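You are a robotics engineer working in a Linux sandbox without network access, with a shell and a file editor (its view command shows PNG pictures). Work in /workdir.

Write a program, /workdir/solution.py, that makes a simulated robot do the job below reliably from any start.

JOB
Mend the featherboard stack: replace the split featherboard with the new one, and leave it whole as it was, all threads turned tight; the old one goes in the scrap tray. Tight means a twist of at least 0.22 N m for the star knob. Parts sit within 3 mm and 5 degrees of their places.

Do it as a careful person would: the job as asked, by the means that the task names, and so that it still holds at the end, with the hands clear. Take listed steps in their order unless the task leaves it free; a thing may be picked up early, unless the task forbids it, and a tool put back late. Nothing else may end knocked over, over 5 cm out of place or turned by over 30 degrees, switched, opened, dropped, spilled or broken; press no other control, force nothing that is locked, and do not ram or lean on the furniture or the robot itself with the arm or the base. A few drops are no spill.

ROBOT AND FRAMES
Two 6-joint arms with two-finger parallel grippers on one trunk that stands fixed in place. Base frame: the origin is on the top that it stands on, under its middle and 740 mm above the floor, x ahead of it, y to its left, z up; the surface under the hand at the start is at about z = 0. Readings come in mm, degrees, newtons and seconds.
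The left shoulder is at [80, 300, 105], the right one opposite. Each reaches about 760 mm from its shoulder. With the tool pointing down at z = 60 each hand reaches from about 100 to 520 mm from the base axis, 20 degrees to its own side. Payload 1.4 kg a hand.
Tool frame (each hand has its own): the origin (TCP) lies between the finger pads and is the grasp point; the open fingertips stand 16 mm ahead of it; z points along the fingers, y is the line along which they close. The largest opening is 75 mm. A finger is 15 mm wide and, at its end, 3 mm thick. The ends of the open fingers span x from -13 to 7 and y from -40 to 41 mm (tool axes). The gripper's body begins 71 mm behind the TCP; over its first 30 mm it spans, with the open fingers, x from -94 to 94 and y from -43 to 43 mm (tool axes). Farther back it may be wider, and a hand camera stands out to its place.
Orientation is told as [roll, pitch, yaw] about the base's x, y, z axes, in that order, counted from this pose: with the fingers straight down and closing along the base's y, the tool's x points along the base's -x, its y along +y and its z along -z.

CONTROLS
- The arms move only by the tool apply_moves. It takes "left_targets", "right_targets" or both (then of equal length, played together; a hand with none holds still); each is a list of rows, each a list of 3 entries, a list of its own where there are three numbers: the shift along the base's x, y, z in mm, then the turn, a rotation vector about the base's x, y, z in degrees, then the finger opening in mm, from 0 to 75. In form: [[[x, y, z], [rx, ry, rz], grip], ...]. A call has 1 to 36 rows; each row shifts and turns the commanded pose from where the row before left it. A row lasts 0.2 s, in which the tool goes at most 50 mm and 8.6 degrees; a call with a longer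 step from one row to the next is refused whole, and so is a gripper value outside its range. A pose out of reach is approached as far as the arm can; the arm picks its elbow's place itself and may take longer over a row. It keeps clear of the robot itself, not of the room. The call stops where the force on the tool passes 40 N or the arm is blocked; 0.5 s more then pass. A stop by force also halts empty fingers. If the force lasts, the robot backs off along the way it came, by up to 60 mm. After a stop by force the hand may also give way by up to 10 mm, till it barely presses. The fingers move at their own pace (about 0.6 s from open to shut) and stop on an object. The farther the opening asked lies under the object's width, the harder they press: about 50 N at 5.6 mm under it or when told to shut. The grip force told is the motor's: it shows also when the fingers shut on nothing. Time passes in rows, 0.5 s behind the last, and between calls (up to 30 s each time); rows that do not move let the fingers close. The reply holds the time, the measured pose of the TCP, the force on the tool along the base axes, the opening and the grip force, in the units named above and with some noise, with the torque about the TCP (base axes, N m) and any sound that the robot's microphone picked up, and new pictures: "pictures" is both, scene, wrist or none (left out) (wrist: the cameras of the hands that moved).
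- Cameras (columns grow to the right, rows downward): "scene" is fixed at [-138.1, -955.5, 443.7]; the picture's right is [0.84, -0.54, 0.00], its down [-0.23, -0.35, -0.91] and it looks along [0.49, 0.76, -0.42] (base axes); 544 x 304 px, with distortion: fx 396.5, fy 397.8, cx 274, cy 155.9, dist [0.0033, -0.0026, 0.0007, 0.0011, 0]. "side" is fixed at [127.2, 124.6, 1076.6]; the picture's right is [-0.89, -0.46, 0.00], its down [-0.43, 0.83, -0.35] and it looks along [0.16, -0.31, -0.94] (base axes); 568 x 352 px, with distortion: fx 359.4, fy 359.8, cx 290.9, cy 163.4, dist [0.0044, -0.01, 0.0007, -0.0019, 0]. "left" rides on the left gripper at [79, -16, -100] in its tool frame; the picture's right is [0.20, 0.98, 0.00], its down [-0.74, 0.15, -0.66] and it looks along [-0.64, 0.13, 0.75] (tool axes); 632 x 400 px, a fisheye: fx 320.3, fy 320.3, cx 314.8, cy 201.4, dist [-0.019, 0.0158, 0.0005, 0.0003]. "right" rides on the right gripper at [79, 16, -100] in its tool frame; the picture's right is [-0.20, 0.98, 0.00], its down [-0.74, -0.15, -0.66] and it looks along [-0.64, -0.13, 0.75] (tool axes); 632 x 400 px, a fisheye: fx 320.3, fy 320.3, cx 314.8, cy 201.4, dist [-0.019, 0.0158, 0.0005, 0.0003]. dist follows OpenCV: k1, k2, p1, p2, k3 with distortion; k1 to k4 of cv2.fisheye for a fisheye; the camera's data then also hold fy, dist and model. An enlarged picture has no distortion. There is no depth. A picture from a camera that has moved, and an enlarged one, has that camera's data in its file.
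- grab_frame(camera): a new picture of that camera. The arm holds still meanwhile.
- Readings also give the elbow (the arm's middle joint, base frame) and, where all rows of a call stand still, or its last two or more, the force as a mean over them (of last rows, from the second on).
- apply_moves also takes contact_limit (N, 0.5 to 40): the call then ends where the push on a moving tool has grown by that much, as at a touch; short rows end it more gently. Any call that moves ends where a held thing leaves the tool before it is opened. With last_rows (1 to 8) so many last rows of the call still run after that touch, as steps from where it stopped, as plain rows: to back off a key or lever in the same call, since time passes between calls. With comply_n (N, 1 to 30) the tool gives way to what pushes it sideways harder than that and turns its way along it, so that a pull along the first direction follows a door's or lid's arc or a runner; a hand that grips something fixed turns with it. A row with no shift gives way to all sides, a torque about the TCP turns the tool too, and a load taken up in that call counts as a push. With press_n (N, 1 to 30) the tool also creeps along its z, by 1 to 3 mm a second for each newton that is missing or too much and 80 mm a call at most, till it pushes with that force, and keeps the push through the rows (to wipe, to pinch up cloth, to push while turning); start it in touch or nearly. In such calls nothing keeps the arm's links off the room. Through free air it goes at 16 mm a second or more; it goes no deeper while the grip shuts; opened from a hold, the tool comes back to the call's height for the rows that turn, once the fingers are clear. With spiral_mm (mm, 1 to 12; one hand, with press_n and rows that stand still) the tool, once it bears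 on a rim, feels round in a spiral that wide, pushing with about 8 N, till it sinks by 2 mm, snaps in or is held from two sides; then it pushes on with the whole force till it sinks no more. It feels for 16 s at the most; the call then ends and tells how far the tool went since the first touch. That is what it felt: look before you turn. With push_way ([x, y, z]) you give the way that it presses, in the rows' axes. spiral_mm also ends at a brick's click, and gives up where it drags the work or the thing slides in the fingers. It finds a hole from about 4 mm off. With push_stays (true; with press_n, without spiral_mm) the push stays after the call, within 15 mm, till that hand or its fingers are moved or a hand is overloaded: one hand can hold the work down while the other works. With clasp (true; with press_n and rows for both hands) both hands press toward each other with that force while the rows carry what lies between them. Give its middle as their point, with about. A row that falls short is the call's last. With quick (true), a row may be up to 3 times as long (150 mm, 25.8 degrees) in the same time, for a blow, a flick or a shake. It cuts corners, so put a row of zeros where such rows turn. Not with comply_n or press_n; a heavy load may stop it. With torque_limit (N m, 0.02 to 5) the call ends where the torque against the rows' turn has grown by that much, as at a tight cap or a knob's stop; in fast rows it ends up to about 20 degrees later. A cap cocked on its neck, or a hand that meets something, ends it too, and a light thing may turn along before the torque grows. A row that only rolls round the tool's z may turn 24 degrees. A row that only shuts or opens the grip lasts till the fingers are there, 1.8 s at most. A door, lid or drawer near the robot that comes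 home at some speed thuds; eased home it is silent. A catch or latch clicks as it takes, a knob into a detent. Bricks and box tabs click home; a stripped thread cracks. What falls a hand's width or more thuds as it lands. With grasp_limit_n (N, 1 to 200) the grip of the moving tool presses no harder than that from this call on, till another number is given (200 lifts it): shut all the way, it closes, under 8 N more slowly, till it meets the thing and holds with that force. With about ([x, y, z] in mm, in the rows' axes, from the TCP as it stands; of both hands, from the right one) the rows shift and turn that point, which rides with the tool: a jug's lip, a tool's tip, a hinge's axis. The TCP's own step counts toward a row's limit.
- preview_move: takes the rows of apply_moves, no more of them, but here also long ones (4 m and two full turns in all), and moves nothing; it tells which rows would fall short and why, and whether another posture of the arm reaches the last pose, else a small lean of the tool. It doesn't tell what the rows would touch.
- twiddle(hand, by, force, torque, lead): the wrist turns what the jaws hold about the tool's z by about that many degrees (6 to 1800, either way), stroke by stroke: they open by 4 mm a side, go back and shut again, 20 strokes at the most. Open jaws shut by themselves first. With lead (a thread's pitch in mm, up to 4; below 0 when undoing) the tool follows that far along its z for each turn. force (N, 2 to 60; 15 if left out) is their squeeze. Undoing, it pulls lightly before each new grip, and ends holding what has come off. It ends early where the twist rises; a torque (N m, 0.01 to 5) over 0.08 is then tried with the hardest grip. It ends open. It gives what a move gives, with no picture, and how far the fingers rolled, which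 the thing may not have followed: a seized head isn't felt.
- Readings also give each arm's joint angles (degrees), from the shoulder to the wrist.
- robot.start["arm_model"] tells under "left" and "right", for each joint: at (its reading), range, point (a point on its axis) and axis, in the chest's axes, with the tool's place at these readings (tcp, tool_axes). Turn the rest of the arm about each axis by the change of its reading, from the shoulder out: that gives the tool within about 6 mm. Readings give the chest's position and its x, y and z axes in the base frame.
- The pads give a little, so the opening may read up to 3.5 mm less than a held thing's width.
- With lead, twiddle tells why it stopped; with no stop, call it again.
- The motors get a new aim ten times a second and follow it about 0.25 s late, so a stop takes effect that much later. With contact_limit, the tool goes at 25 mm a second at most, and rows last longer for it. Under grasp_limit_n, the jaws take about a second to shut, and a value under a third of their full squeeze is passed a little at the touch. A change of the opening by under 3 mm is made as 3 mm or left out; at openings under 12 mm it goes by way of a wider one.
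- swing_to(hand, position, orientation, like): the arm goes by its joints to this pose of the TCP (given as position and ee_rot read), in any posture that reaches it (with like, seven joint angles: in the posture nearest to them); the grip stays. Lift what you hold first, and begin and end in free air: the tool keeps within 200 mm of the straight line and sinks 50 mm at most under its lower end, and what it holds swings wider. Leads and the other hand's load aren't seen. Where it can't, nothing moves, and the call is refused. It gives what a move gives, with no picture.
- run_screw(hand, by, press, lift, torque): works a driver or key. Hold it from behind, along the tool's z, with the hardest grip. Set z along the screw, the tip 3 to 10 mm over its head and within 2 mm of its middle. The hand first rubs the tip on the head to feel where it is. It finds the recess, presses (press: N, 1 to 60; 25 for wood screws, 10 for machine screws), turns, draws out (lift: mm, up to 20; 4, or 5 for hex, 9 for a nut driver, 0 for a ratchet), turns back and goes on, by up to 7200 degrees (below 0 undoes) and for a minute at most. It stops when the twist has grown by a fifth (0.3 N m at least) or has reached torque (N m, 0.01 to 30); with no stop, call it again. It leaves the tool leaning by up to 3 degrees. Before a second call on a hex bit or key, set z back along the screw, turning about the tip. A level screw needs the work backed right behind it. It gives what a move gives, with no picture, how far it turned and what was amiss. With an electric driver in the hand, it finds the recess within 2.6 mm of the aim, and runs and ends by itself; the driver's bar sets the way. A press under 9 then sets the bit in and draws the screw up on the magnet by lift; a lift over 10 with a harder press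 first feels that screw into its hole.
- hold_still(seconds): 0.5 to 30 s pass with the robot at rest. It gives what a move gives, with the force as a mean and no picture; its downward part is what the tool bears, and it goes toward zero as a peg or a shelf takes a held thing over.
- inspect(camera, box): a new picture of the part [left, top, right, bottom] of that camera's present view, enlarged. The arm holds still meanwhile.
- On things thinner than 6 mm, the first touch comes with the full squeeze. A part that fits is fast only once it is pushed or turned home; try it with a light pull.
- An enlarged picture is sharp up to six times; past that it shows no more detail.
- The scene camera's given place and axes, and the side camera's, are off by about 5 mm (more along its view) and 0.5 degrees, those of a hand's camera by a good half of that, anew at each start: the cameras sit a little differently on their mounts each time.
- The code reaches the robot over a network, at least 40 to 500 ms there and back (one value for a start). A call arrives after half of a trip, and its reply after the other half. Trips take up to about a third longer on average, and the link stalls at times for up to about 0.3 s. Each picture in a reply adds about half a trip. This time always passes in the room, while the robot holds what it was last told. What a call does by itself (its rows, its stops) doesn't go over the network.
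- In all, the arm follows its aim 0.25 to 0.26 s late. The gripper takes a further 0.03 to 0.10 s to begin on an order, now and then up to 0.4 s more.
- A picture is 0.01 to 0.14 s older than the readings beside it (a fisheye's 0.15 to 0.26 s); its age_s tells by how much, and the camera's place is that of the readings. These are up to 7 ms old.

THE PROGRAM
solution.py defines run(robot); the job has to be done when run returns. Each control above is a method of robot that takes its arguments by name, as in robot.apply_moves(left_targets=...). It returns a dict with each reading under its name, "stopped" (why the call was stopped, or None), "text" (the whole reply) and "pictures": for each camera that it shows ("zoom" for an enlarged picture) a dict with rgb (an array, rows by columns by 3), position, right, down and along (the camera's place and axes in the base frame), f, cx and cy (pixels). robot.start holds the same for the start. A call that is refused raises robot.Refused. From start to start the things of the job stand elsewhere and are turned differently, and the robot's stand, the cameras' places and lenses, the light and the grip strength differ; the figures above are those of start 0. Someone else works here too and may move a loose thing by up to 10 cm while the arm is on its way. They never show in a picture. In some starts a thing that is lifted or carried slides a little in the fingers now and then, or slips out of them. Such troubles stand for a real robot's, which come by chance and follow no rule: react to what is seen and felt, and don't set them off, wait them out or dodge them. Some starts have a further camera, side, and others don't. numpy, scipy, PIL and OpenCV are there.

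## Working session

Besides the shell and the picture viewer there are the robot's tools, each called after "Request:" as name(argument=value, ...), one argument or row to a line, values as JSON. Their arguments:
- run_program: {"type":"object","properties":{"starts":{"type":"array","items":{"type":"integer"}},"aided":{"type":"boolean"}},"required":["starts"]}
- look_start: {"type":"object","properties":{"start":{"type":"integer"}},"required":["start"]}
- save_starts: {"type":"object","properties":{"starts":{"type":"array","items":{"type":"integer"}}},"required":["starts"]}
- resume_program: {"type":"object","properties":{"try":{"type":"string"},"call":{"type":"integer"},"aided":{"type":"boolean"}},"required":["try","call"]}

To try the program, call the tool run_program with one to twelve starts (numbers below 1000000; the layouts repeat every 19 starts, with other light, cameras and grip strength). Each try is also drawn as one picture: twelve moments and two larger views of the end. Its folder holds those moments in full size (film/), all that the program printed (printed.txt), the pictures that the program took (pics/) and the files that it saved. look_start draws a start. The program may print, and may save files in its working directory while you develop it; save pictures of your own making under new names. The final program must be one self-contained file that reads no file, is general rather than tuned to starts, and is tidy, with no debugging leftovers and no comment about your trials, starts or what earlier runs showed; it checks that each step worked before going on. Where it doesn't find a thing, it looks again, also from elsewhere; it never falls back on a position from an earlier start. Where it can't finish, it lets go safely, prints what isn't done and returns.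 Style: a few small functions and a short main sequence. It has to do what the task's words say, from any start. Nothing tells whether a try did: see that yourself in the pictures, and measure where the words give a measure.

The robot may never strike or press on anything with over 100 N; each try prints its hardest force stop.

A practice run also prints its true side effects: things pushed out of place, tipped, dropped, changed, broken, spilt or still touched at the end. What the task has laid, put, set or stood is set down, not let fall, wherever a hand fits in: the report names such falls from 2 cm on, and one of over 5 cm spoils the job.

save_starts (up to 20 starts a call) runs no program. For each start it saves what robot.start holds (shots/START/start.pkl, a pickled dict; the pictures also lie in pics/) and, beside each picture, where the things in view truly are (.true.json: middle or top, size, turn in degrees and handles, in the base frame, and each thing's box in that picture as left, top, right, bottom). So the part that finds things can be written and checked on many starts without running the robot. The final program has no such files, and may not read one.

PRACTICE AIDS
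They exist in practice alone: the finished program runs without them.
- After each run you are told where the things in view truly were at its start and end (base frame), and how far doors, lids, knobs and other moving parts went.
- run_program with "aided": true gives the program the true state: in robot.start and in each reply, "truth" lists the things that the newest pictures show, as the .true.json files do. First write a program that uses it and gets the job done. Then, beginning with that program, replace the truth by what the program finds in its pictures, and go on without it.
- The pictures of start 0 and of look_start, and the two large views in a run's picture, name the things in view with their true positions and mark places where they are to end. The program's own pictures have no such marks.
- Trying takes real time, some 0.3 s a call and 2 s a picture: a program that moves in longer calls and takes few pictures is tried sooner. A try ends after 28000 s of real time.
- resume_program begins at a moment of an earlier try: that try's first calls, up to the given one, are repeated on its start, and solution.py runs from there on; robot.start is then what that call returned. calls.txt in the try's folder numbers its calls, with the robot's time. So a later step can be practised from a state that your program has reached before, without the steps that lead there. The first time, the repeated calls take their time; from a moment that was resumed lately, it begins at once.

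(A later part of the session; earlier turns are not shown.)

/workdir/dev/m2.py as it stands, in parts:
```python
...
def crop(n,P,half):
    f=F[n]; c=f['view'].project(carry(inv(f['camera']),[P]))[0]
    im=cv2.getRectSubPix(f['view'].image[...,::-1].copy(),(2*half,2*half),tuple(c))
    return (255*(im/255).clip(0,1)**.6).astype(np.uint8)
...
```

Request:
run_program(
  starts=[500,501,502,503,504,505,506,507,508],
)

```text
start 500: the program ran to its end; ended at 1223 s after 572 calls; force stops 0; side effects: none; picture: runs/062_start500/film.png
truly, at the start (base frame, mm): new featherboard middle [291.0, -17.0, 7.0], turned -26.0 degrees; spacer block middle [350.0, -200.0, 29.0], turned -90.0 degrees; red featherboard middle [359.0, -200.0, 45.0], turned -90.0 degrees; clamp bar middle [350.0, -200.0, 56.0], turned -90.0 degrees; star knob middle [350.0, -160.0, 73.0], turned -90.0 degrees; star knob middle [350.0, -240.0, 73.0], turned -90.0 degrees; split featherboard middle [359.0, -200.0, 13.0], turned -90.0 degrees; scrap tray top [345.0, -490.0, 4.0], turned -90.0 degrees; scrap tray middle [345.0, -490.0, 16.0], turned -90.0 degrees; leaflet middle [664.0, -188.0, 133.0], turned -94.0 degrees
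truly, at the end (base frame, mm): new featherboard middle [359.0, -200.0, 13.0], turned -90.0 degrees; spacer block middle [351.0, -199.0, 29.0], turned -90.0 degrees; red featherboard middle [359.0, -200.0, 45.0], turned -90.0 degrees; clamp bar middle [351.0, -200.0, 56.0], turned -90.0 degrees; star knob middle [350.0, -160.0, 73.0], turned -137.0 degrees; star knob middle [350.0, -240.0, 73.0], turned -122.0 degrees; split featherboard middle [345.0, -491.0, 11.0], turned -90.0 degrees; scrap tray top [345.0, -490.0, 4.0], turned -90.0 degrees; scrap tray middle [345.0, -490.0, 16.0], turned -90.0 degrees; leaflet middle [664.0, -188.0, 133.0], turned -94.0 degrees
The stack is mended and the split featherboard is in the scrap tray.

start 501: the program ran to its end; ended at 1056 s after 578 calls; force stops 0; side effects: none; picture: runs/062_start501/film.png
truly, at the start (base frame, mm): new featherboard middle [284.0, -52.0, 7.0], turned 171.0 degrees; spacer block middle [350.0, -250.0, 29.0], turned -90.0 degrees; red featherboard middle [359.0, -250.0, 45.0], turned -90.0 degrees; clamp bar middle [350.0, -250.0, 56.0], turned -90.0 degrees; star knob middle [350.0, -210.0, 73.0], turned -90.0 degrees; star knob middle [350.0, -290.0, 73.0], turned -90.0 degrees; split featherboard middle [359.0, -250.0, 13.0], turned -90.0 degrees; scrap tray top [345.0, -540.0, 4.0], turned -90.0 degrees; scrap tray middle [345.0, -540.0, 16.0], turned -90.0 degrees; leaflet middle [691.0, -283.0, 133.0], turned -92.0 degrees
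truly, at the end (base frame, mm): new featherboard middle [359.0, -249.0, 13.0], turned -90.0 degrees; spacer block middle [350.0, -249.0, 29.0], turned -90.0 degrees; red featherboard middle [359.0, -250.0, 45.0], turned -90.0 degrees; clamp bar middle [350.0, -251.0, 56.0], turned -90.0 degrees; star knob middle [350.0, -210.0, 73.0], turned 67.0 degrees; star knob middle [350.0, -290.0, 73.0], turned -126.0 degrees; split featherboard middle [344.0, -541.0, 11.0], turned -90.0 degrees; scrap tray top [345.0, -540.0, 4.0], turned -90.0 degrees; scrap tray middle [345.0, -540.0, 16.0], turned -90.0 degrees; leaflet middle [691.0, -283.0, 133.0], turned -92.0 degrees
Trying again: the spacer is not where it should be.
The stack is mended and the split featherboard is in the scrap tray.

start 502: the program ran to its end; ended at 1053 s after 558 calls; force stops 0; side effects: none; picture: runs/062_start502/film.png
truly, at the start (base frame, mm): new featherboard middle [217.0, -26.0, 7.0], turned -73.0 degrees; spacer block middle [350.0, -300.0, 29.0], turned -90.0 degrees; red featherboard middle [359.0, -300.0, 45.0], turned -90.0 degrees; clamp bar middle [350.0, -300.0, 56.0], turned -90.0 degrees; star knob middle [350.0, -260.0, 73.0], turned -90.0 degrees; star knob middle [350.0, -340.0, 73.0], turned -90.0 degrees; split featherboard middle [359.0, -300.0, 13.0], turned -90.0 degrees; scrap tray top [345.0, -590.0, 4.0], turned -90.0 degrees; leaflet middle [670.0, -319.0, 133.0], turned -95.0 degrees; scrap tray middle [345.0, -590.0, 16.0], turned -90.0 degrees
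truly, at the end (base frame, mm): new featherboard middle [359.0, -300.0, 13.0], turned -90.0 degrees; spacer block middle [351.0, -299.0, 29.0], turned -90.0 degrees; red featherboard middle [359.0, -300.0, 45.0], turned -90.0 degrees; clamp bar middle [351.0, -301.0, 56.0], turned -90.0 degrees; star knob middle [350.0, -260.0, 73.0], turned 59.0 degrees; star knob middle [350.0, -340.0, 73.0], turned -137.0 degrees; split featherboard middle [344.0, -589.0, 11.0], turned -90.0 degrees; scrap tray top [345.0, -590.0, 4.0], turned -90.0 degrees; scrap tray middle [345.0, -590.0, 16.0], turned -90.0 degrees; leaflet middle [670.0, -319.0, 133.0], turned -95.0 degrees
The stack is mended and the split featherboard is in the scrap tray.

start 503: the program ran to its end; ended at 1064 s after 570 calls; force stops 0; side effects: none; picture: runs/062_start503/film.png
truly, at the start (base frame, mm): new featherboard middle [278.0, -64.0, 7.0], turned 84.0 degrees; spacer block middle [350.0, -250.0, 29.0], turned -90.0 degrees; red featherboard middle [359.0, -250.0, 45.0], turned -90.0 degrees; clamp bar middle [350.0, -250.0, 56.0], turned -90.0 degrees; star knob middle [350.0, -210.0, 73.0], turned -90.0 degrees; star knob middle [350.0, -290.0, 73.0], turned -90.0 degrees; split featherboard middle [359.0, -250.0, 13.0], turned -90.0 degrees; scrap tray top [345.0, -540.0, 4.0], turned -90.0 degrees; scrap tray middle [345.0, -540.0, 16.0], turned -90.0 degrees; leaflet middle [678.0, -240.0, 133.0], turned -103.0 degrees
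truly, at the end (base frame, mm): new featherboard middle [360.0, -251.0, 13.0], turned -90.0 degrees; spacer block middle [350.0, -250.0, 29.0], turned -90.0 degrees; red featherboard middle [359.0, -250.0, 45.0], turned -90.0 degrees; clamp bar middle [351.0, -251.0, 56.0], turned -90.0 degrees; star knob middle [350.0, -210.0, 73.0], turned -109.0 degrees; star knob middle [350.0, -290.0, 73.0], turned -105.0 degrees; split featherboard middle [346.0, -543.0, 11.0], turned -90.0 degrees; scrap tray top [345.0, -540.0, 4.0], turned -90.0 degrees; scrap tray middle [345.0, -540.0, 16.0], turned -90.0 degrees; leaflet middle [678.0, -240.0, 133.0], turned -103.0 degrees
Trying again: the spacer slipped out.
The stack is mended and the split featherboard is in the scrap tray.

start 504: the program ran to its end; ended at 1042 s after 555 calls; force stops 0; side effects: none; picture: runs/062_start504/film.png
truly, at the start (base frame, mm): new featherboard middle [211.0, -80.0, 7.0], turned -166.0 degrees; spacer block middle [350.0, -200.0, 29.0], turned -90.0 degrees; red featherboard middle [359.0, -200.0, 45.0], turned -90.0 degrees; clamp bar middle [350.0, -200.0, 56.0], turned -90.0 degrees; star knob middle [350.0, -160.0, 73.0], turned -90.0 degrees; star knob middle [350.0, -240.0, 73.0], turned -90.0 degrees; split featherboard middle [359.0, -200.0, 13.0], turned -90.0 degrees; scrap tray top [345.0, -490.0, 4.0], turned -90.0 degrees; scrap tray middle [345.0, -490.0, 16.0], turned -90.0 degrees; leaflet middle [663.0, -190.0, 133.0], turned -81.0 degrees
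truly, at the end (base frame, mm): new featherboard middle [358.0, -200.0, 13.0], turned -90.0 degrees; spacer block middle [350.0, -200.0, 29.0], turned -90.0 degrees; red featherboard middle [359.0, -200.0, 45.0], turned -90.0 degrees; clamp bar middle [351.0, -201.0, 56.0], turned -90.0 degrees; star knob middle [350.0, -160.0, 73.0], turned 77.0 degrees; star knob middle [350.0, -240.0, 73.0], turned -119.0 degrees; split featherboard middle [344.0, -489.0, 11.0], turned -90.0 degrees; scrap tray top [345.0, -490.0, 4.0], turned -90.0 degrees; scrap tray middle [345.0, -490.0, 16.0], turned -90.0 degrees; leaflet middle [663.0, -190.0, 133.0], turned -81.0 degrees
The stack is mended and the split featherboard is in the scrap tray.

start 505: the program ran to its end; ended at 1018 s after 565 calls; force stops 0; side effects: none; picture: runs/062_start505/film.png
truly, at the start (base frame, mm): new featherboard middle [321.0, 16.0, 7.0], turned 137.0 degrees; spacer block middle [350.0, -250.0, 29.0], turned -90.0 degrees; red featherboard middle [359.0, -250.0, 45.0], turned -90.0 degrees; clamp bar middle [350.0, -250.0, 56.0], turned -90.0 degrees; star knob middle [350.0, -210.0, 73.0], turned -90.0 degrees; star knob middle [350.0, -290.0, 73.0], turned -90.0 degrees; split featherboard middle [359.0, -250.0, 13.0], turned -90.0 degrees; scrap tray top [345.0, -540.0, 4.0], turned -90.0 degrees; leaflet middle [656.0, -239.0, 133.0], turned -92.0 degrees; scrap tray middle [345.0, -540.0, 16.0], turned -90.0 degrees
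truly, at the end (base frame, mm): new featherboard middle [359.0, -249.0, 13.0], turned -90.0 degrees; spacer block middle [351.0, -250.0, 29.0], turned -90.0 degrees; red featherboard middle [359.0, -250.0, 45.0], turned -90.0 degrees; clamp bar middle [350.0, -250.0, 56.0], turned -90.0 degrees; star knob middle [350.0, -210.0, 73.0], turned 66.0 degrees; star knob middle [350.0, -290.0, 73.0], turned -123.0 degrees; split featherboard middle [346.0, -542.0, 11.0], turned -90.0 degrees; scrap tray top [345.0, -540.0, 4.0], turned -90.0 degrees; scrap tray middle [345.0, -540.0, 16.0], turned -90.0 degrees; leaflet middle [656.0, -239.0, 133.0], turned -92.0 degrees
Trying again: the star knob is not where it should be.
The stack is mended and the split featherboard is in the scrap tray.

start 506: the program ran to its end; ended at 1109 s after 552 calls; force stops 0; side effects: none; picture: runs/062_start506/film.png
truly, at the start (base frame, mm): new featherboard middle [261.0, -4.0, 7.0], turned -178.0 degrees; spacer block middle [350.0, -300.0, 29.0], turned -90.0 degrees; red featherboard middle [359.0, -300.0, 45.0], turned -90.0 degrees; clamp bar middle [350.0, -300.0, 56.0], turned -90.0 degrees; star knob middle [350.0, -260.0, 73.0], turned -90.0 degrees; star knob middle [350.0, -340.0, 73.0], turned -90.0 degrees; split featherboard middle [359.0, -300.0, 13.0], turned -90.0 degrees; scrap tray top [345.0, -590.0, 4.0], turned -90.0 degrees; leaflet middle [686.0, -339.0, 133.0], turned -89.0 degrees; scrap tray middle [345.0, -590.0, 16.0], turned -90.0 degrees
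truly, at the end (base frame, mm): new featherboard middle [359.0, -300.0, 13.0], turned -90.0 degrees; spacer block middle [351.0, -299.0, 29.0], turned -90.0 degrees; red featherboard middle [359.0, -299.0, 45.0], turned -90.0 degrees; clamp bar middle [350.0, -301.0, 56.0], turned -90.0 degrees; star knob middle [350.0, -260.0, 73.0], turned 60.0 degrees; star knob middle [350.0, -340.0, 73.0], turned -135.0 degrees; split featherboard middle [343.0, -589.0, 11.0], turned -90.0 degrees; scrap tray top [345.0, -590.0, 4.0], turned -90.0 degrees; scrap tray middle [345.0, -590.0, 16.0], turned -90.0 degrees; leaflet middle [686.0, -339.0, 133.0], turned -89.0 degrees
Trying again: the red featherboard is not where it should be.
The stack is mended and the split featherboard is in the scrap tray.

start 507: the program ran to its end; ended at 998 s after 552 calls; force stops 0; side effects: none; picture: runs/062_start507/film.png
truly, at the start (base frame, mm): new featherboard middle [211.0, -59.0, 7.0], turned 168.0 degrees; spacer block middle [350.0, -250.0, 29.0], turned -90.0 degrees; red featherboard middle [359.0, -250.0, 45.0], turned -90.0 degrees; clamp bar middle [350.0, -250.0, 56.0], turned -90.0 degrees; star knob middle [350.0, -210.0, 73.0], turned -90.0 degrees; star knob middle [350.0, -290.0, 73.0], turned -90.0 degrees; split featherboard middle [359.0, -250.0, 13.0], turned -90.0 degrees; scrap tray top [345.0, -540.0, 4.0], turned -90.0 degrees; scrap tray middle [345.0, -540.0, 16.0], turned -90.0 degrees; leaflet middle [693.0, -254.0, 133.0], turned -91.0 degrees
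truly, at the end (base frame, mm): new featherboard middle [360.0, -250.0, 13.0], turned -90.0 degrees; spacer block middle [351.0, -249.0, 29.0], turned -90.0 degrees; red featherboard middle [359.0, -250.0, 45.0], turned -89.0 degrees; clamp bar middle [351.0, -251.0, 56.0], turned -90.0 degrees; star knob middle [350.0, -210.0, 73.0], turned 163.0 degrees; star knob middle [350.0, -290.0, 73.0], turned 175.0 degrees; split featherboard middle [344.0, -543.0, 11.0], turned -90.0 degrees; scrap tray top [345.0, -540.0, 4.0], turned -90.0 degrees; scrap tray middle [345.0, -540.0, 16.0], turned -90.0 degrees; leaflet middle [693.0, -254.0, 133.0], turned -91.0 degrees
The stack is mended and the split featherboard is in the scrap tray.

start 508: the program ran to its end; ended at 1045 s after 552 calls; force stops 0; side effects: none; picture: runs/062_start508/film.png
truly, at the start (base frame, mm): new featherboard middle [261.0, -29.0, 7.0], turned 80.0 degrees; spacer block middle [350.0, -250.0, 29.0], turned -90.0 degrees; red featherboard middle [359.0, -250.0, 45.0], turned -90.0 degrees; clamp bar middle [350.0, -250.0, 56.0], turned -90.0 degrees; star knob middle [350.0, -210.0, 73.0], turned -90.0 degrees; star knob middle [350.0, -290.0, 73.0], turned -90.0 degrees; split featherboard middle [359.0, -250.0, 13.0], turned -90.0 degrees; scrap tray top [345.0, -540.0, 4.0], turned -90.0 degrees; scrap tray middle [345.0, -540.0, 16.0], turned -90.0 degrees; leaflet middle [677.0, -248.0, 133.0], turned -97.0 degrees
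truly, at the end (base frame, mm): new featherboard middle [359.0, -249.0, 13.0], turned -90.0 degrees; spacer block middle [350.0, -249.0, 29.0], turned -90.0 degrees; red featherboard middle [359.0, -250.0, 45.0], turned -90.0 degrees; clamp bar middle [350.0, -251.0, 56.0], turned -90.0 degrees; star knob middle [350.0, -210.0, 73.0], turned 69.0 degrees; star knob middle [350.0, -290.0, 73.0], turned -126.0 degrees; split featherboard middle [345.0, -539.0, 11.0], turned -90.0 degrees; scrap tray top [345.0, -540.0, 4.0], turned -90.0 degrees; scrap tray middle [345.0, -540.0, 16.0], turned -90.0 degrees; leaflet middle [677.0, -248.0, 133.0], turned -97.0 degrees
The stack is mended and the split featherboard is in the scrap tray.
```

Request:
run_program(
  starts=[509,510,511,512,513,514,515,516,517,518],
)

```text
start 509: the program ran to its end; ended at 1100 s after 619 calls; force stops 0; side effects: none; picture: runs/063_start509/film.png
truly, at the start (base frame, mm): new featherboard middle [372.0, 81.0, 7.0], turned 85.0 degrees; spacer block middle [350.0, -200.0, 29.0], turned -90.0 degrees; red featherboard middle [359.0, -200.0, 45.0], turned -90.0 degrees; clamp bar middle [350.0, -200.0, 56.0], turned -90.0 degrees; star knob middle [350.0, -160.0, 73.0], turned -90.0 degrees; star knob middle [350.0, -240.0, 73.0], turned -90.0 degrees; split featherboard middle [359.0, -200.0, 13.0], turned -90.0 degrees; scrap tray top [345.0, -490.0, 4.0], turned -90.0 degrees; scrap tray middle [345.0, -490.0, 16.0], turned -90.0 degrees; leaflet middle [688.0, -183.0, 133.0], turned -87.0 degrees
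truly, at the end (base frame, mm): new featherboard middle [359.0, -199.0, 13.0], turned -90.0 degrees; spacer block middle [350.0, -201.0, 29.0], turned -90.0 degrees; red featherboard middle [359.0, -200.0, 45.0], turned -90.0 degrees; clamp bar middle [350.0, -201.0, 56.0], turned -90.0 degrees; star knob middle [350.0, -160.0, 73.0], turned -132.0 degrees; star knob middle [350.0, -240.0, 73.0], turned -118.0 degrees; split featherboard middle [345.0, -493.0, 11.0], turned 90.0 degrees; scrap tray top [345.0, -490.0, 4.0], turned -90.0 degrees; scrap tray middle [345.0, -490.0, 16.0], turned -90.0 degrees; leaflet middle [688.0, -183.0, 133.0], turned -87.0 degrees
Trying again: stopped in row 7 (right hand): the held thing left the tool; the commanded pose is now the measured one.
The stack is mended and the split featherboard is in the scrap tray.

start 510: the program ran to its end; ended at 1265 s after 579 calls; force stops 0; side effects: none; picture: runs/063_start510/film.png
truly, at the start (base frame, mm): new featherboard middle [279.0, -52.0, 7.0], turned -48.0 degrees; spacer block middle [350.0, -250.0, 29.0], turned -90.0 degrees; red featherboard middle [359.0, -250.0, 45.0], turned -90.0 degrees; clamp bar middle [350.0, -250.0, 56.0], turned -90.0 degrees; star knob middle [350.0, -210.0, 73.0], turned -90.0 degrees; star knob middle [350.0, -290.0, 73.0], turned -90.0 degrees; split featherboard middle [359.0, -250.0, 13.0], turned -90.0 degrees; scrap tray top [345.0, -540.0, 4.0], turned -90.0 degrees; scrap tray middle [345.0, -540.0, 16.0], turned -90.0 degrees; leaflet middle [680.0, -215.0, 133.0], turned -92.0 degrees
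truly, at the end (base frame, mm): new featherboard middle [359.0, -250.0, 13.0], turned -90.0 degrees; spacer block middle [350.0, -249.0, 29.0], turned -90.0 degrees; red featherboard middle [358.0, -249.0, 45.0], turned -90.0 degrees; clamp bar middle [349.0, -251.0, 56.0], turned -90.0 degrees; star knob middle [350.0, -210.0, 73.0], turned 68.0 degrees; star knob middle [350.0, -290.0, 73.0], turned -128.0 degrees; split featherboard middle [343.0, -540.0, 11.0], turned -90.0 degrees; scrap tray top [345.0, -540.0, 4.0], turned -90.0 degrees; scrap tray middle [345.0, -540.0, 16.0], turned -90.0 degrees; leaflet middle [680.0, -215.0, 133.0], turned -92.0 degrees
Trying again: the spacer slipped out.
Trying again: the red featherboard is not where it should be.
The stack is mended and the split featherboard is in the scrap tray.

start 511: the program ran to its end; ended at 1049 s after 583 calls; force stops 0; side effects: none; picture: runs/063_start511/film.png
truly, at the start (base frame, mm): new featherboard middle [274.0, 57.0, 7.0], turned -12.0 degrees; spacer block middle [350.0, -250.0, 29.0], turned -90.0 degrees; red featherboard middle [359.0, -250.0, 45.0], turned -90.0 degrees; clamp bar middle [350.0, -250.0, 56.0], turned -90.0 degrees; star knob middle [350.0, -210.0, 73.0], turned -90.0 degrees; star knob middle [350.0, -290.0, 73.0], turned -90.0 degrees; split featherboard middle [359.0, -250.0, 13.0], turned -90.0 degrees; scrap tray top [345.0, -540.0, 4.0], turned -90.0 degrees; leaflet middle [666.0, -265.0, 133.0], turned -98.0 degrees; scrap tray middle [345.0, -540.0, 16.0], turned -90.0 degrees
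truly, at the end (base frame, mm): new featherboard middle [359.0, -249.0, 13.0], turned -90.0 degrees; spacer block middle [350.0, -249.0, 29.0], turned -90.0 degrees; red featherboard middle [359.0, -250.0, 45.0], turned -90.0 degrees; clamp bar middle [350.0, -251.0, 56.0], turned -90.0 degrees; star knob middle [350.0, -210.0, 73.0], turned 9.0 degrees; star knob middle [350.0, -290.0, 73.0], turned -130.0 degrees; split featherboard middle [346.0, -543.0, 11.0], turned -90.0 degrees; scrap tray top [345.0, -540.0, 4.0], turned -90.0 degrees; scrap tray middle [345.0, -540.0, 16.0], turned -90.0 degrees; leaflet middle [666.0, -265.0, 133.0], turned -98.0 degrees
Trying again: the star knob is not where it should be.
The stack is mended and the split featherboard is in the scrap tray.

start 512: the program ran to its end; ended at 1020 s after 551 calls; force stops 0; side effects: none; picture: runs/063_start512/film.png
truly, at the start (base frame, mm): new featherboard middle [194.0, -142.0, 7.0], turned 34.0 degrees; spacer block middle [350.0, -250.0, 29.0], turned -90.0 degrees; red featherboard middle [359.0, -250.0, 45.0], turned -90.0 degrees; clamp bar middle [350.0, -250.0, 56.0], turned -90.0 degrees; star knob middle [350.0, -210.0, 73.0], turned -90.0 degrees; star knob middle [350.0, -290.0, 73.0], turned -90.0 degrees; split featherboard middle [359.0, -250.0, 13.0], turned -90.0 degrees; scrap tray top [345.0, -540.0, 4.0], turned -90.0 degrees; leaflet middle [668.0, -273.0, 133.0], turned -89.0 degrees; scrap tray middle [345.0, -540.0, 16.0], turned -90.0 degrees
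truly, at the end (base frame, mm): new featherboard middle [359.0, -249.0, 13.0], turned -90.0 degrees; spacer block middle [350.0, -249.0, 29.0], turned -90.0 degrees; red featherboard middle [360.0, -250.0, 45.0], turned -90.0 degrees; clamp bar middle [351.0, -251.0, 56.0], turned -90.0 degrees; star knob middle [350.0, -210.0, 73.0], turned 66.0 degrees; star knob middle [350.0, -290.0, 73.0], turned -125.0 degrees; split featherboard middle [345.0, -540.0, 11.0], turned -90.0 degrees; scrap tray top [345.0, -540.0, 4.0], turned -90.0 degrees; scrap tray middle [345.0, -540.0, 16.0], turned -90.0 degrees; leaflet middle [668.0, -273.0, 133.0], turned -89.0 degrees
The stack is mended and the split featherboard is in the scrap tray.

start 513: the program ran to its end; ended at 1040 s after 563 calls; force stops 0; side effects: none; picture: runs/063_start513/film.png
truly, at the start (base frame, mm): new featherboard middle [327.0, -47.0, 7.0], turned -3.0 degrees; spacer block middle [350.0, -250.0, 29.0], turned -90.0 degrees; red featherboard middle [359.0, -250.0, 45.0], turned -90.0 degrees; clamp bar middle [350.0, -250.0, 56.0], turned -90.0 degrees; star knob middle [350.0, -210.0, 73.0], turned -90.0 degrees; star knob middle [350.0, -290.0, 73.0], turned -90.0 degrees; split featherboard middle [359.0, -250.0, 13.0], turned -90.0 degrees; scrap tray top [345.0, -540.0, 4.0], turned -90.0 degrees; scrap tray middle [345.0, -540.0, 16.0], turned -90.0 degrees; leaflet middle [706.0, -225.0, 133.0], turned -88.0 degrees
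truly, at the end (base frame, mm): new featherboard middle [359.0, -249.0, 13.0], turned -90.0 degrees; spacer block middle [351.0, -250.0, 29.0], turned -90.0 degrees; red featherboard middle [359.0, -249.0, 45.0], turned -90.0 degrees; clamp bar middle [351.0, -250.0, 56.0], turned -90.0 degrees; star knob middle [350.0, -210.0, 73.0], turned -141.0 degrees; star knob middle [350.0, -290.0, 73.0], turned 173.0 degrees; split featherboard middle [346.0, -542.0, 11.0], turned -90.0 degrees; scrap tray top [345.0, -540.0, 4.0], turned -90.0 degrees; scrap tray middle [345.0, -540.0, 16.0], turned -90.0 degrees; leaflet middle [706.0, -225.0, 133.0], turned -88.0 degrees
The stack is mended and the split featherboard is in the scrap tray.

start 514: the program ran to its end; ended at 1081 s after 579 calls; force stops 0; side effects: none; picture: runs/063_start514/film.png
truly, at the start (base frame, mm): new featherboard middle [259.0, -264.0, 7.0], turned 99.0 degrees; spacer block middle [350.0, -250.0, 29.0], turned -90.0 degrees; red featherboard middle [359.0, -250.0, 45.0], turned -90.0 degrees; clamp bar middle [350.0, -250.0, 56.0], turned -90.0 degrees; star knob middle [350.0, -210.0, 73.0], turned -90.0 degrees; star knob middle [350.0, -290.0, 73.0], turned -90.0 degrees; split featherboard middle [359.0, -250.0, 13.0], turned -90.0 degrees; scrap tray top [345.0, -540.0, 4.0], turned -90.0 degrees; scrap tray middle [345.0, -540.0, 16.0], turned -90.0 degrees; leaflet middle [703.0, -261.0, 133.0], turned -89.0 degrees
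truly, at the end (base frame, mm): new featherboard middle [359.0, -250.0, 13.0], turned -90.0 degrees; spacer block middle [350.0, -251.0, 29.0], turned -90.0 degrees; red featherboard middle [359.0, -250.0, 45.0], turned -91.0 degrees; clamp bar middle [350.0, -249.0, 56.0], turned -90.0 degrees; star knob middle [350.0, -210.0, 73.0], turned 69.0 degrees; star knob middle [350.0, -290.0, 73.0], turned -129.0 degrees; split featherboard middle [345.0, -544.0, 11.0], turned -90.0 degrees; scrap tray top [345.0, -540.0, 4.0], turned -90.0 degrees; scrap tray middle [345.0, -540.0, 16.0], turned -90.0 degrees; leaflet middle [703.0, -261.0, 133.0], turned -89.0 degrees
Trying again: the new featherboard is not where it should be.
The stack is mended and the split featherboard is in the scrap tray.

start 515: the program ran to its end; ended at 1316 s after 591 calls; force stops 0; side effects: none; picture: runs/063_start515/film.png
truly, at the start (base frame, mm): new featherboard middle [221.0, -143.0, 7.0], turned 63.0 degrees; spacer block middle [350.0, -200.0, 29.0], turned -90.0 degrees; red featherboard middle [359.0, -200.0, 45.0], turned -90.0 degrees; clamp bar middle [350.0, -200.0, 56.0], turned -90.0 degrees; star knob middle [350.0, -160.0, 73.0], turned -90.0 degrees; star knob middle [350.0, -240.0, 73.0], turned -90.0 degrees; split featherboard middle [359.0, -200.0, 13.0], turned -90.0 degrees; scrap tray top [345.0, -490.0, 4.0], turned -90.0 degrees; scrap tray middle [345.0, -490.0, 16.0], turned -90.0 degrees; leaflet middle [653.0, -214.0, 133.0], turned -92.0 degrees
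truly, at the end (base frame, mm): new featherboard middle [359.0, -200.0, 13.0], turned -90.0 degrees; spacer block middle [350.0, -200.0, 29.0], turned -90.0 degrees; red featherboard middle [359.0, -200.0, 45.0], turned -90.0 degrees; clamp bar middle [350.0, -200.0, 56.0], turned -90.0 degrees; star knob middle [350.0, -160.0, 73.0], turned 77.0 degrees; star knob middle [350.0, -240.0, 73.0], turned -118.0 degrees; split featherboard middle [346.0, -490.0, 11.0], turned -90.0 degrees; scrap tray top [345.0, -490.0, 4.0], turned -90.0 degrees; scrap tray middle [345.0, -490.0, 16.0], turned -90.0 degrees; leaflet middle [653.0, -214.0, 133.0], turned -92.0 degrees
Trying again: the clamp bar is not where it should be.
The stack is mended and the split featherboard is in the scrap tray.

start 516: the program ran to its end; ended at 1109 s after 557 calls; force stops 0; side effects: none; picture: runs/063_start516/film.png
truly, at the start (base frame, mm): new featherboard middle [193.0, -186.0, 7.0], turned -112.0 degrees; spacer block middle [350.0, -250.0, 29.0], turned -90.0 degrees; red featherboard middle [359.0, -250.0, 45.0], turned -90.0 degrees; clamp bar middle [350.0, -250.0, 56.0], turned -90.0 degrees; star knob middle [350.0, -210.0, 73.0], turned -90.0 degrees; star knob middle [350.0, -290.0, 73.0], turned -90.0 degrees; split featherboard middle [359.0, -250.0, 13.0], turned -90.0 degrees; scrap tray top [345.0, -540.0, 4.0], turned -90.0 degrees; scrap tray middle [345.0, -540.0, 16.0], turned -90.0 degrees; leaflet middle [689.0, -238.0, 133.0], turned -91.0 degrees
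truly, at the end (base frame, mm): new featherboard middle [359.0, -250.0, 13.0], turned -90.0 degrees; spacer block middle [351.0, -251.0, 29.0], turned -90.0 degrees; red featherboard middle [359.0, -250.0, 45.0], turned -90.0 degrees; clamp bar middle [351.0, -251.0, 56.0], turned -90.0 degrees; star knob middle [350.0, -210.0, 73.0], turned 67.0 degrees; star knob middle [350.0, -290.0, 73.0], turned -124.0 degrees; split featherboard middle [346.0, -542.0, 11.0], turned -90.0 degrees; scrap tray top [345.0, -540.0, 4.0], turned -90.0 degrees; scrap tray middle [345.0, -540.0, 16.0], turned -90.0 degrees; leaflet middle [689.0, -238.0, 133.0], turned -91.0 degrees
The stack is mended and the split featherboard is in the scrap tray.

start 517: the program ran to its end; ended at 1098 s after 604 calls; force stops 0; side effects: none; picture: runs/063_start517/film.png
truly, at the start (base frame, mm): new featherboard middle [315.0, -58.0, 7.0], turned 135.0 degrees; spacer block middle [350.0, -250.0, 29.0], turned -90.0 degrees; red featherboard middle [359.0, -250.0, 45.0], turned -90.0 degrees; clamp bar middle [350.0, -250.0, 56.0], turned -90.0 degrees; star knob middle [350.0, -210.0, 73.0], turned -90.0 degrees; star knob middle [350.0, -290.0, 73.0], turned -90.0 degrees; split featherboard middle [359.0, -250.0, 13.0], turned -90.0 degrees; scrap tray top [345.0, -540.0, 4.0], turned -90.0 degrees; scrap tray middle [345.0, -540.0, 16.0], turned -90.0 degrees; leaflet middle [673.0, -224.0, 133.0], turned -94.0 degrees
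truly, at the end (base frame, mm): new featherboard middle [359.0, -250.0, 13.0], turned -90.0 degrees; spacer block middle [350.0, -251.0, 29.0], turned -90.0 degrees; red featherboard middle [359.0, -250.0, 45.0], turned -90.0 degrees; clamp bar middle [350.0, -251.0, 56.0], turned -90.0 degrees; star knob middle [350.0, -210.0, 73.0], turned 70.0 degrees; star knob middle [350.0, -290.0, 73.0], turned -125.0 degrees; split featherboard middle [346.0, -542.0, 11.0], turned -90.0 degrees; scrap tray top [345.0, -540.0, 4.0], turned -90.0 degrees; scrap tray middle [345.0, -540.0, 16.0], turned -90.0 degrees; leaflet middle [673.0, -224.0, 133.0], turned -94.0 degrees
Trying again: the spacer is not where it should be.
Trying again: the spacer slipped out.
The stack is mended and the split featherboard is in the scrap tray.

start 518: the program ran to its end; ended at 1046 s after 571 calls; force stops 0; side effects: none; picture: runs/063_start518/film.png
truly, at the start (base frame, mm): new featherboard middle [254.0, -32.0, 7.0], turned -57.0 degrees; spacer block middle [350.0, -250.0, 29.0], turned -90.0 degrees; red featherboard middle [359.0, -250.0, 45.0], turned -90.0 degrees; clamp bar middle [350.0, -250.0, 56.0], turned -90.0 degrees; star knob middle [350.0, -210.0, 73.0], turned -90.0 degrees; star knob middle [350.0, -290.0, 73.0], turned -90.0 degrees; split featherboard middle [359.0, -250.0, 13.0], turned -90.0 degrees; scrap tray top [345.0, -540.0, 4.0], turned -90.0 degrees; scrap tray middle [345.0, -540.0, 16.0], turned -90.0 degrees; leaflet middle [685.0, -232.0, 133.0], turned -86.0 degrees
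truly, at the end (base frame, mm): new featherboard middle [359.0, -250.0, 13.0], turned -90.0 degrees; spacer block middle [350.0, -250.0, 29.0], turned -90.0 degrees; red featherboard middle [359.0, -250.0, 45.0], turned -90.0 degrees; clamp bar middle [351.0, -250.0, 56.0], turned -90.0 degrees; star knob middle [350.0, -210.0, 73.0], turned -113.0 degrees; star knob middle [350.0, -290.0, 73.0], turned -130.0 degrees; split featherboard middle [344.0, -541.0, 11.0], turned -89.0 degrees; scrap tray top [345.0, -540.0, 4.0], turned -90.0 degrees; scrap tray middle [345.0, -540.0, 16.0], turned -90.0 degrees; leaflet middle [685.0, -232.0, 133.0], turned -86.0 degrees
Trying again: the star knob is not where it should be.
The stack is mended and the split featherboard is in the scrap tray.
```

```bash
cd /workdir && cmp solution.py runs/063_start518/solution.py && cmp solution.py runs/062_start500/solution.py && echo same && wc -l solution.py && grep -c "Trying again" runs/06[23]_*/printed.txt | grep -v ":0" | wc -l && cat runs/06[23]_*/printed.txt | grep "Trying" | sed -E 's/.*(slipped out|left the tool|not where).*/\1/' | sort | uniq -c && python3 - <<'EOF'
import glob
from PIL import Image, ImageDraw
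ds=sorted(glob.glob('/workdir/runs/06[23]_*'))
W=Image.new('RGB',(5*384,4*240))
for i,d in enumerate(ds):
    im=Image.open(d+'/film.png').convert('RGB'); w,h=im.size
    im=im.crop((w//2,h-400,w,h)).resize((384,240)); ImageDraw.Draw(im).text((4,4),d[-3:],fill=(255,0,0))
    W.paste(im,((i%5)*384,(i//5)*240))
W.save('/tmp/ends.png')
EOF
```

```text
same
1801 solution.py
11
      1 left the tool
      9 not where
      3 slipped out
```

View /tmp/ends.png

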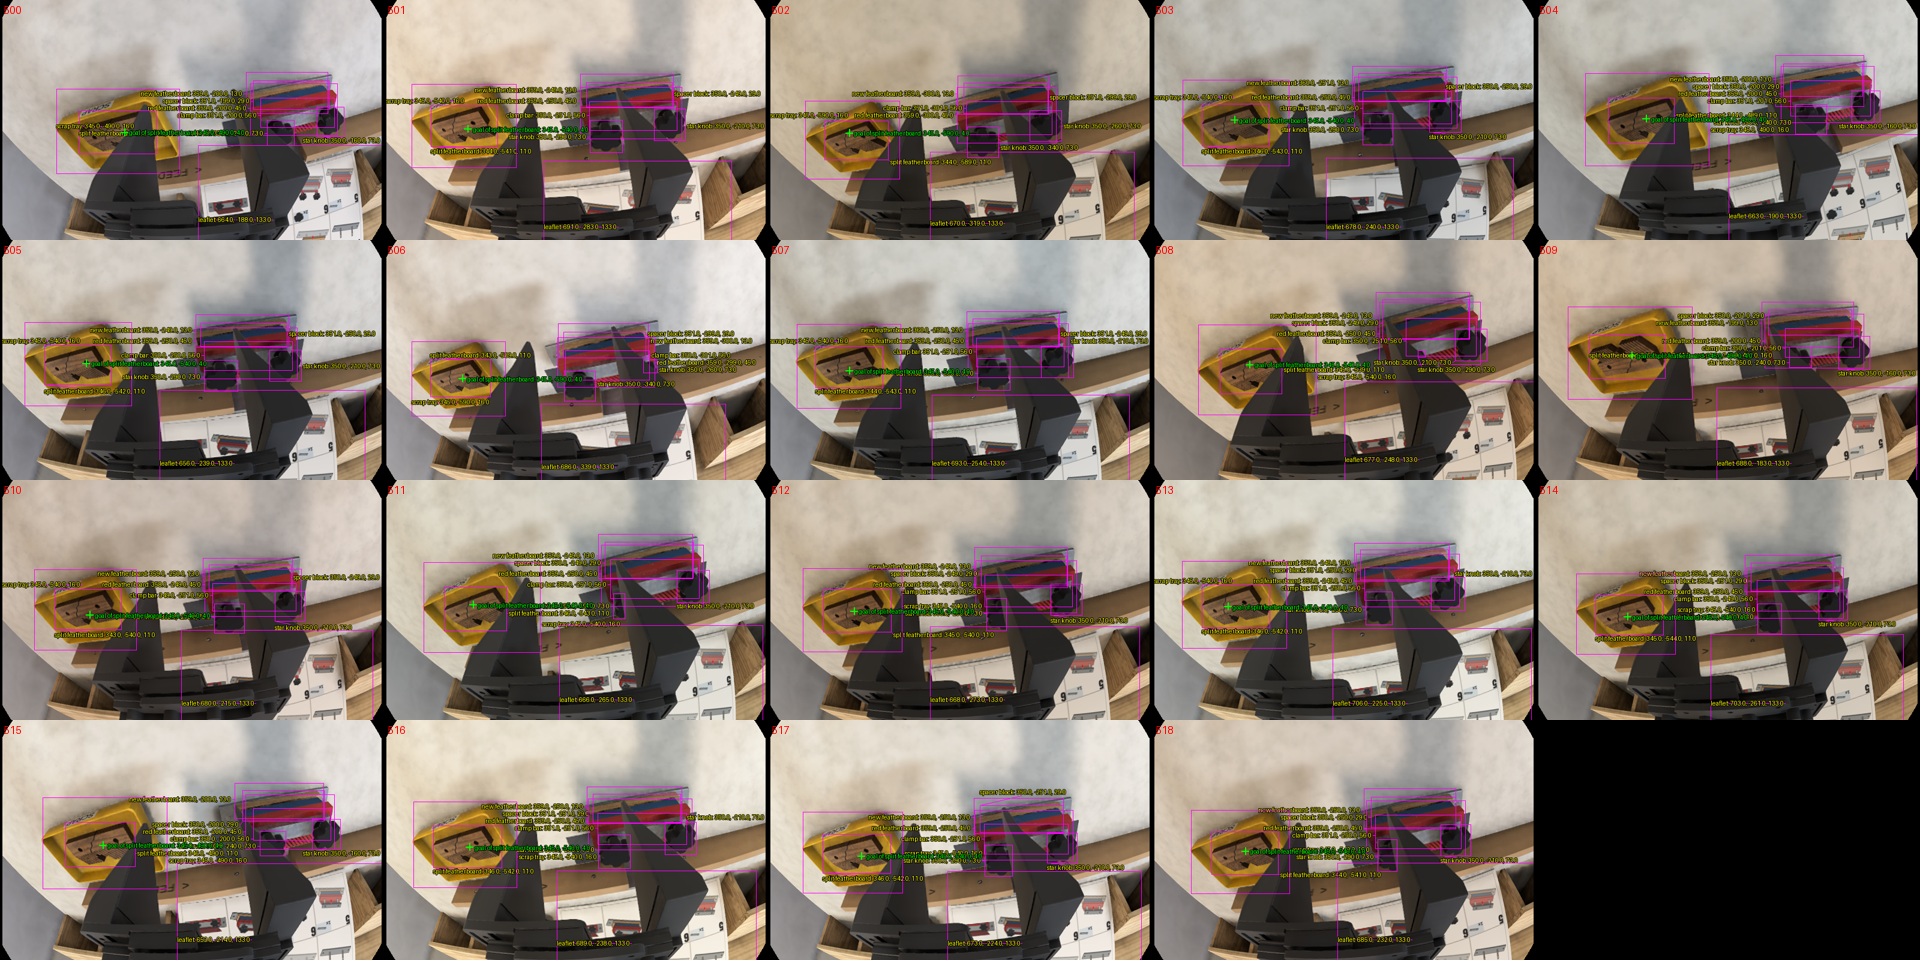

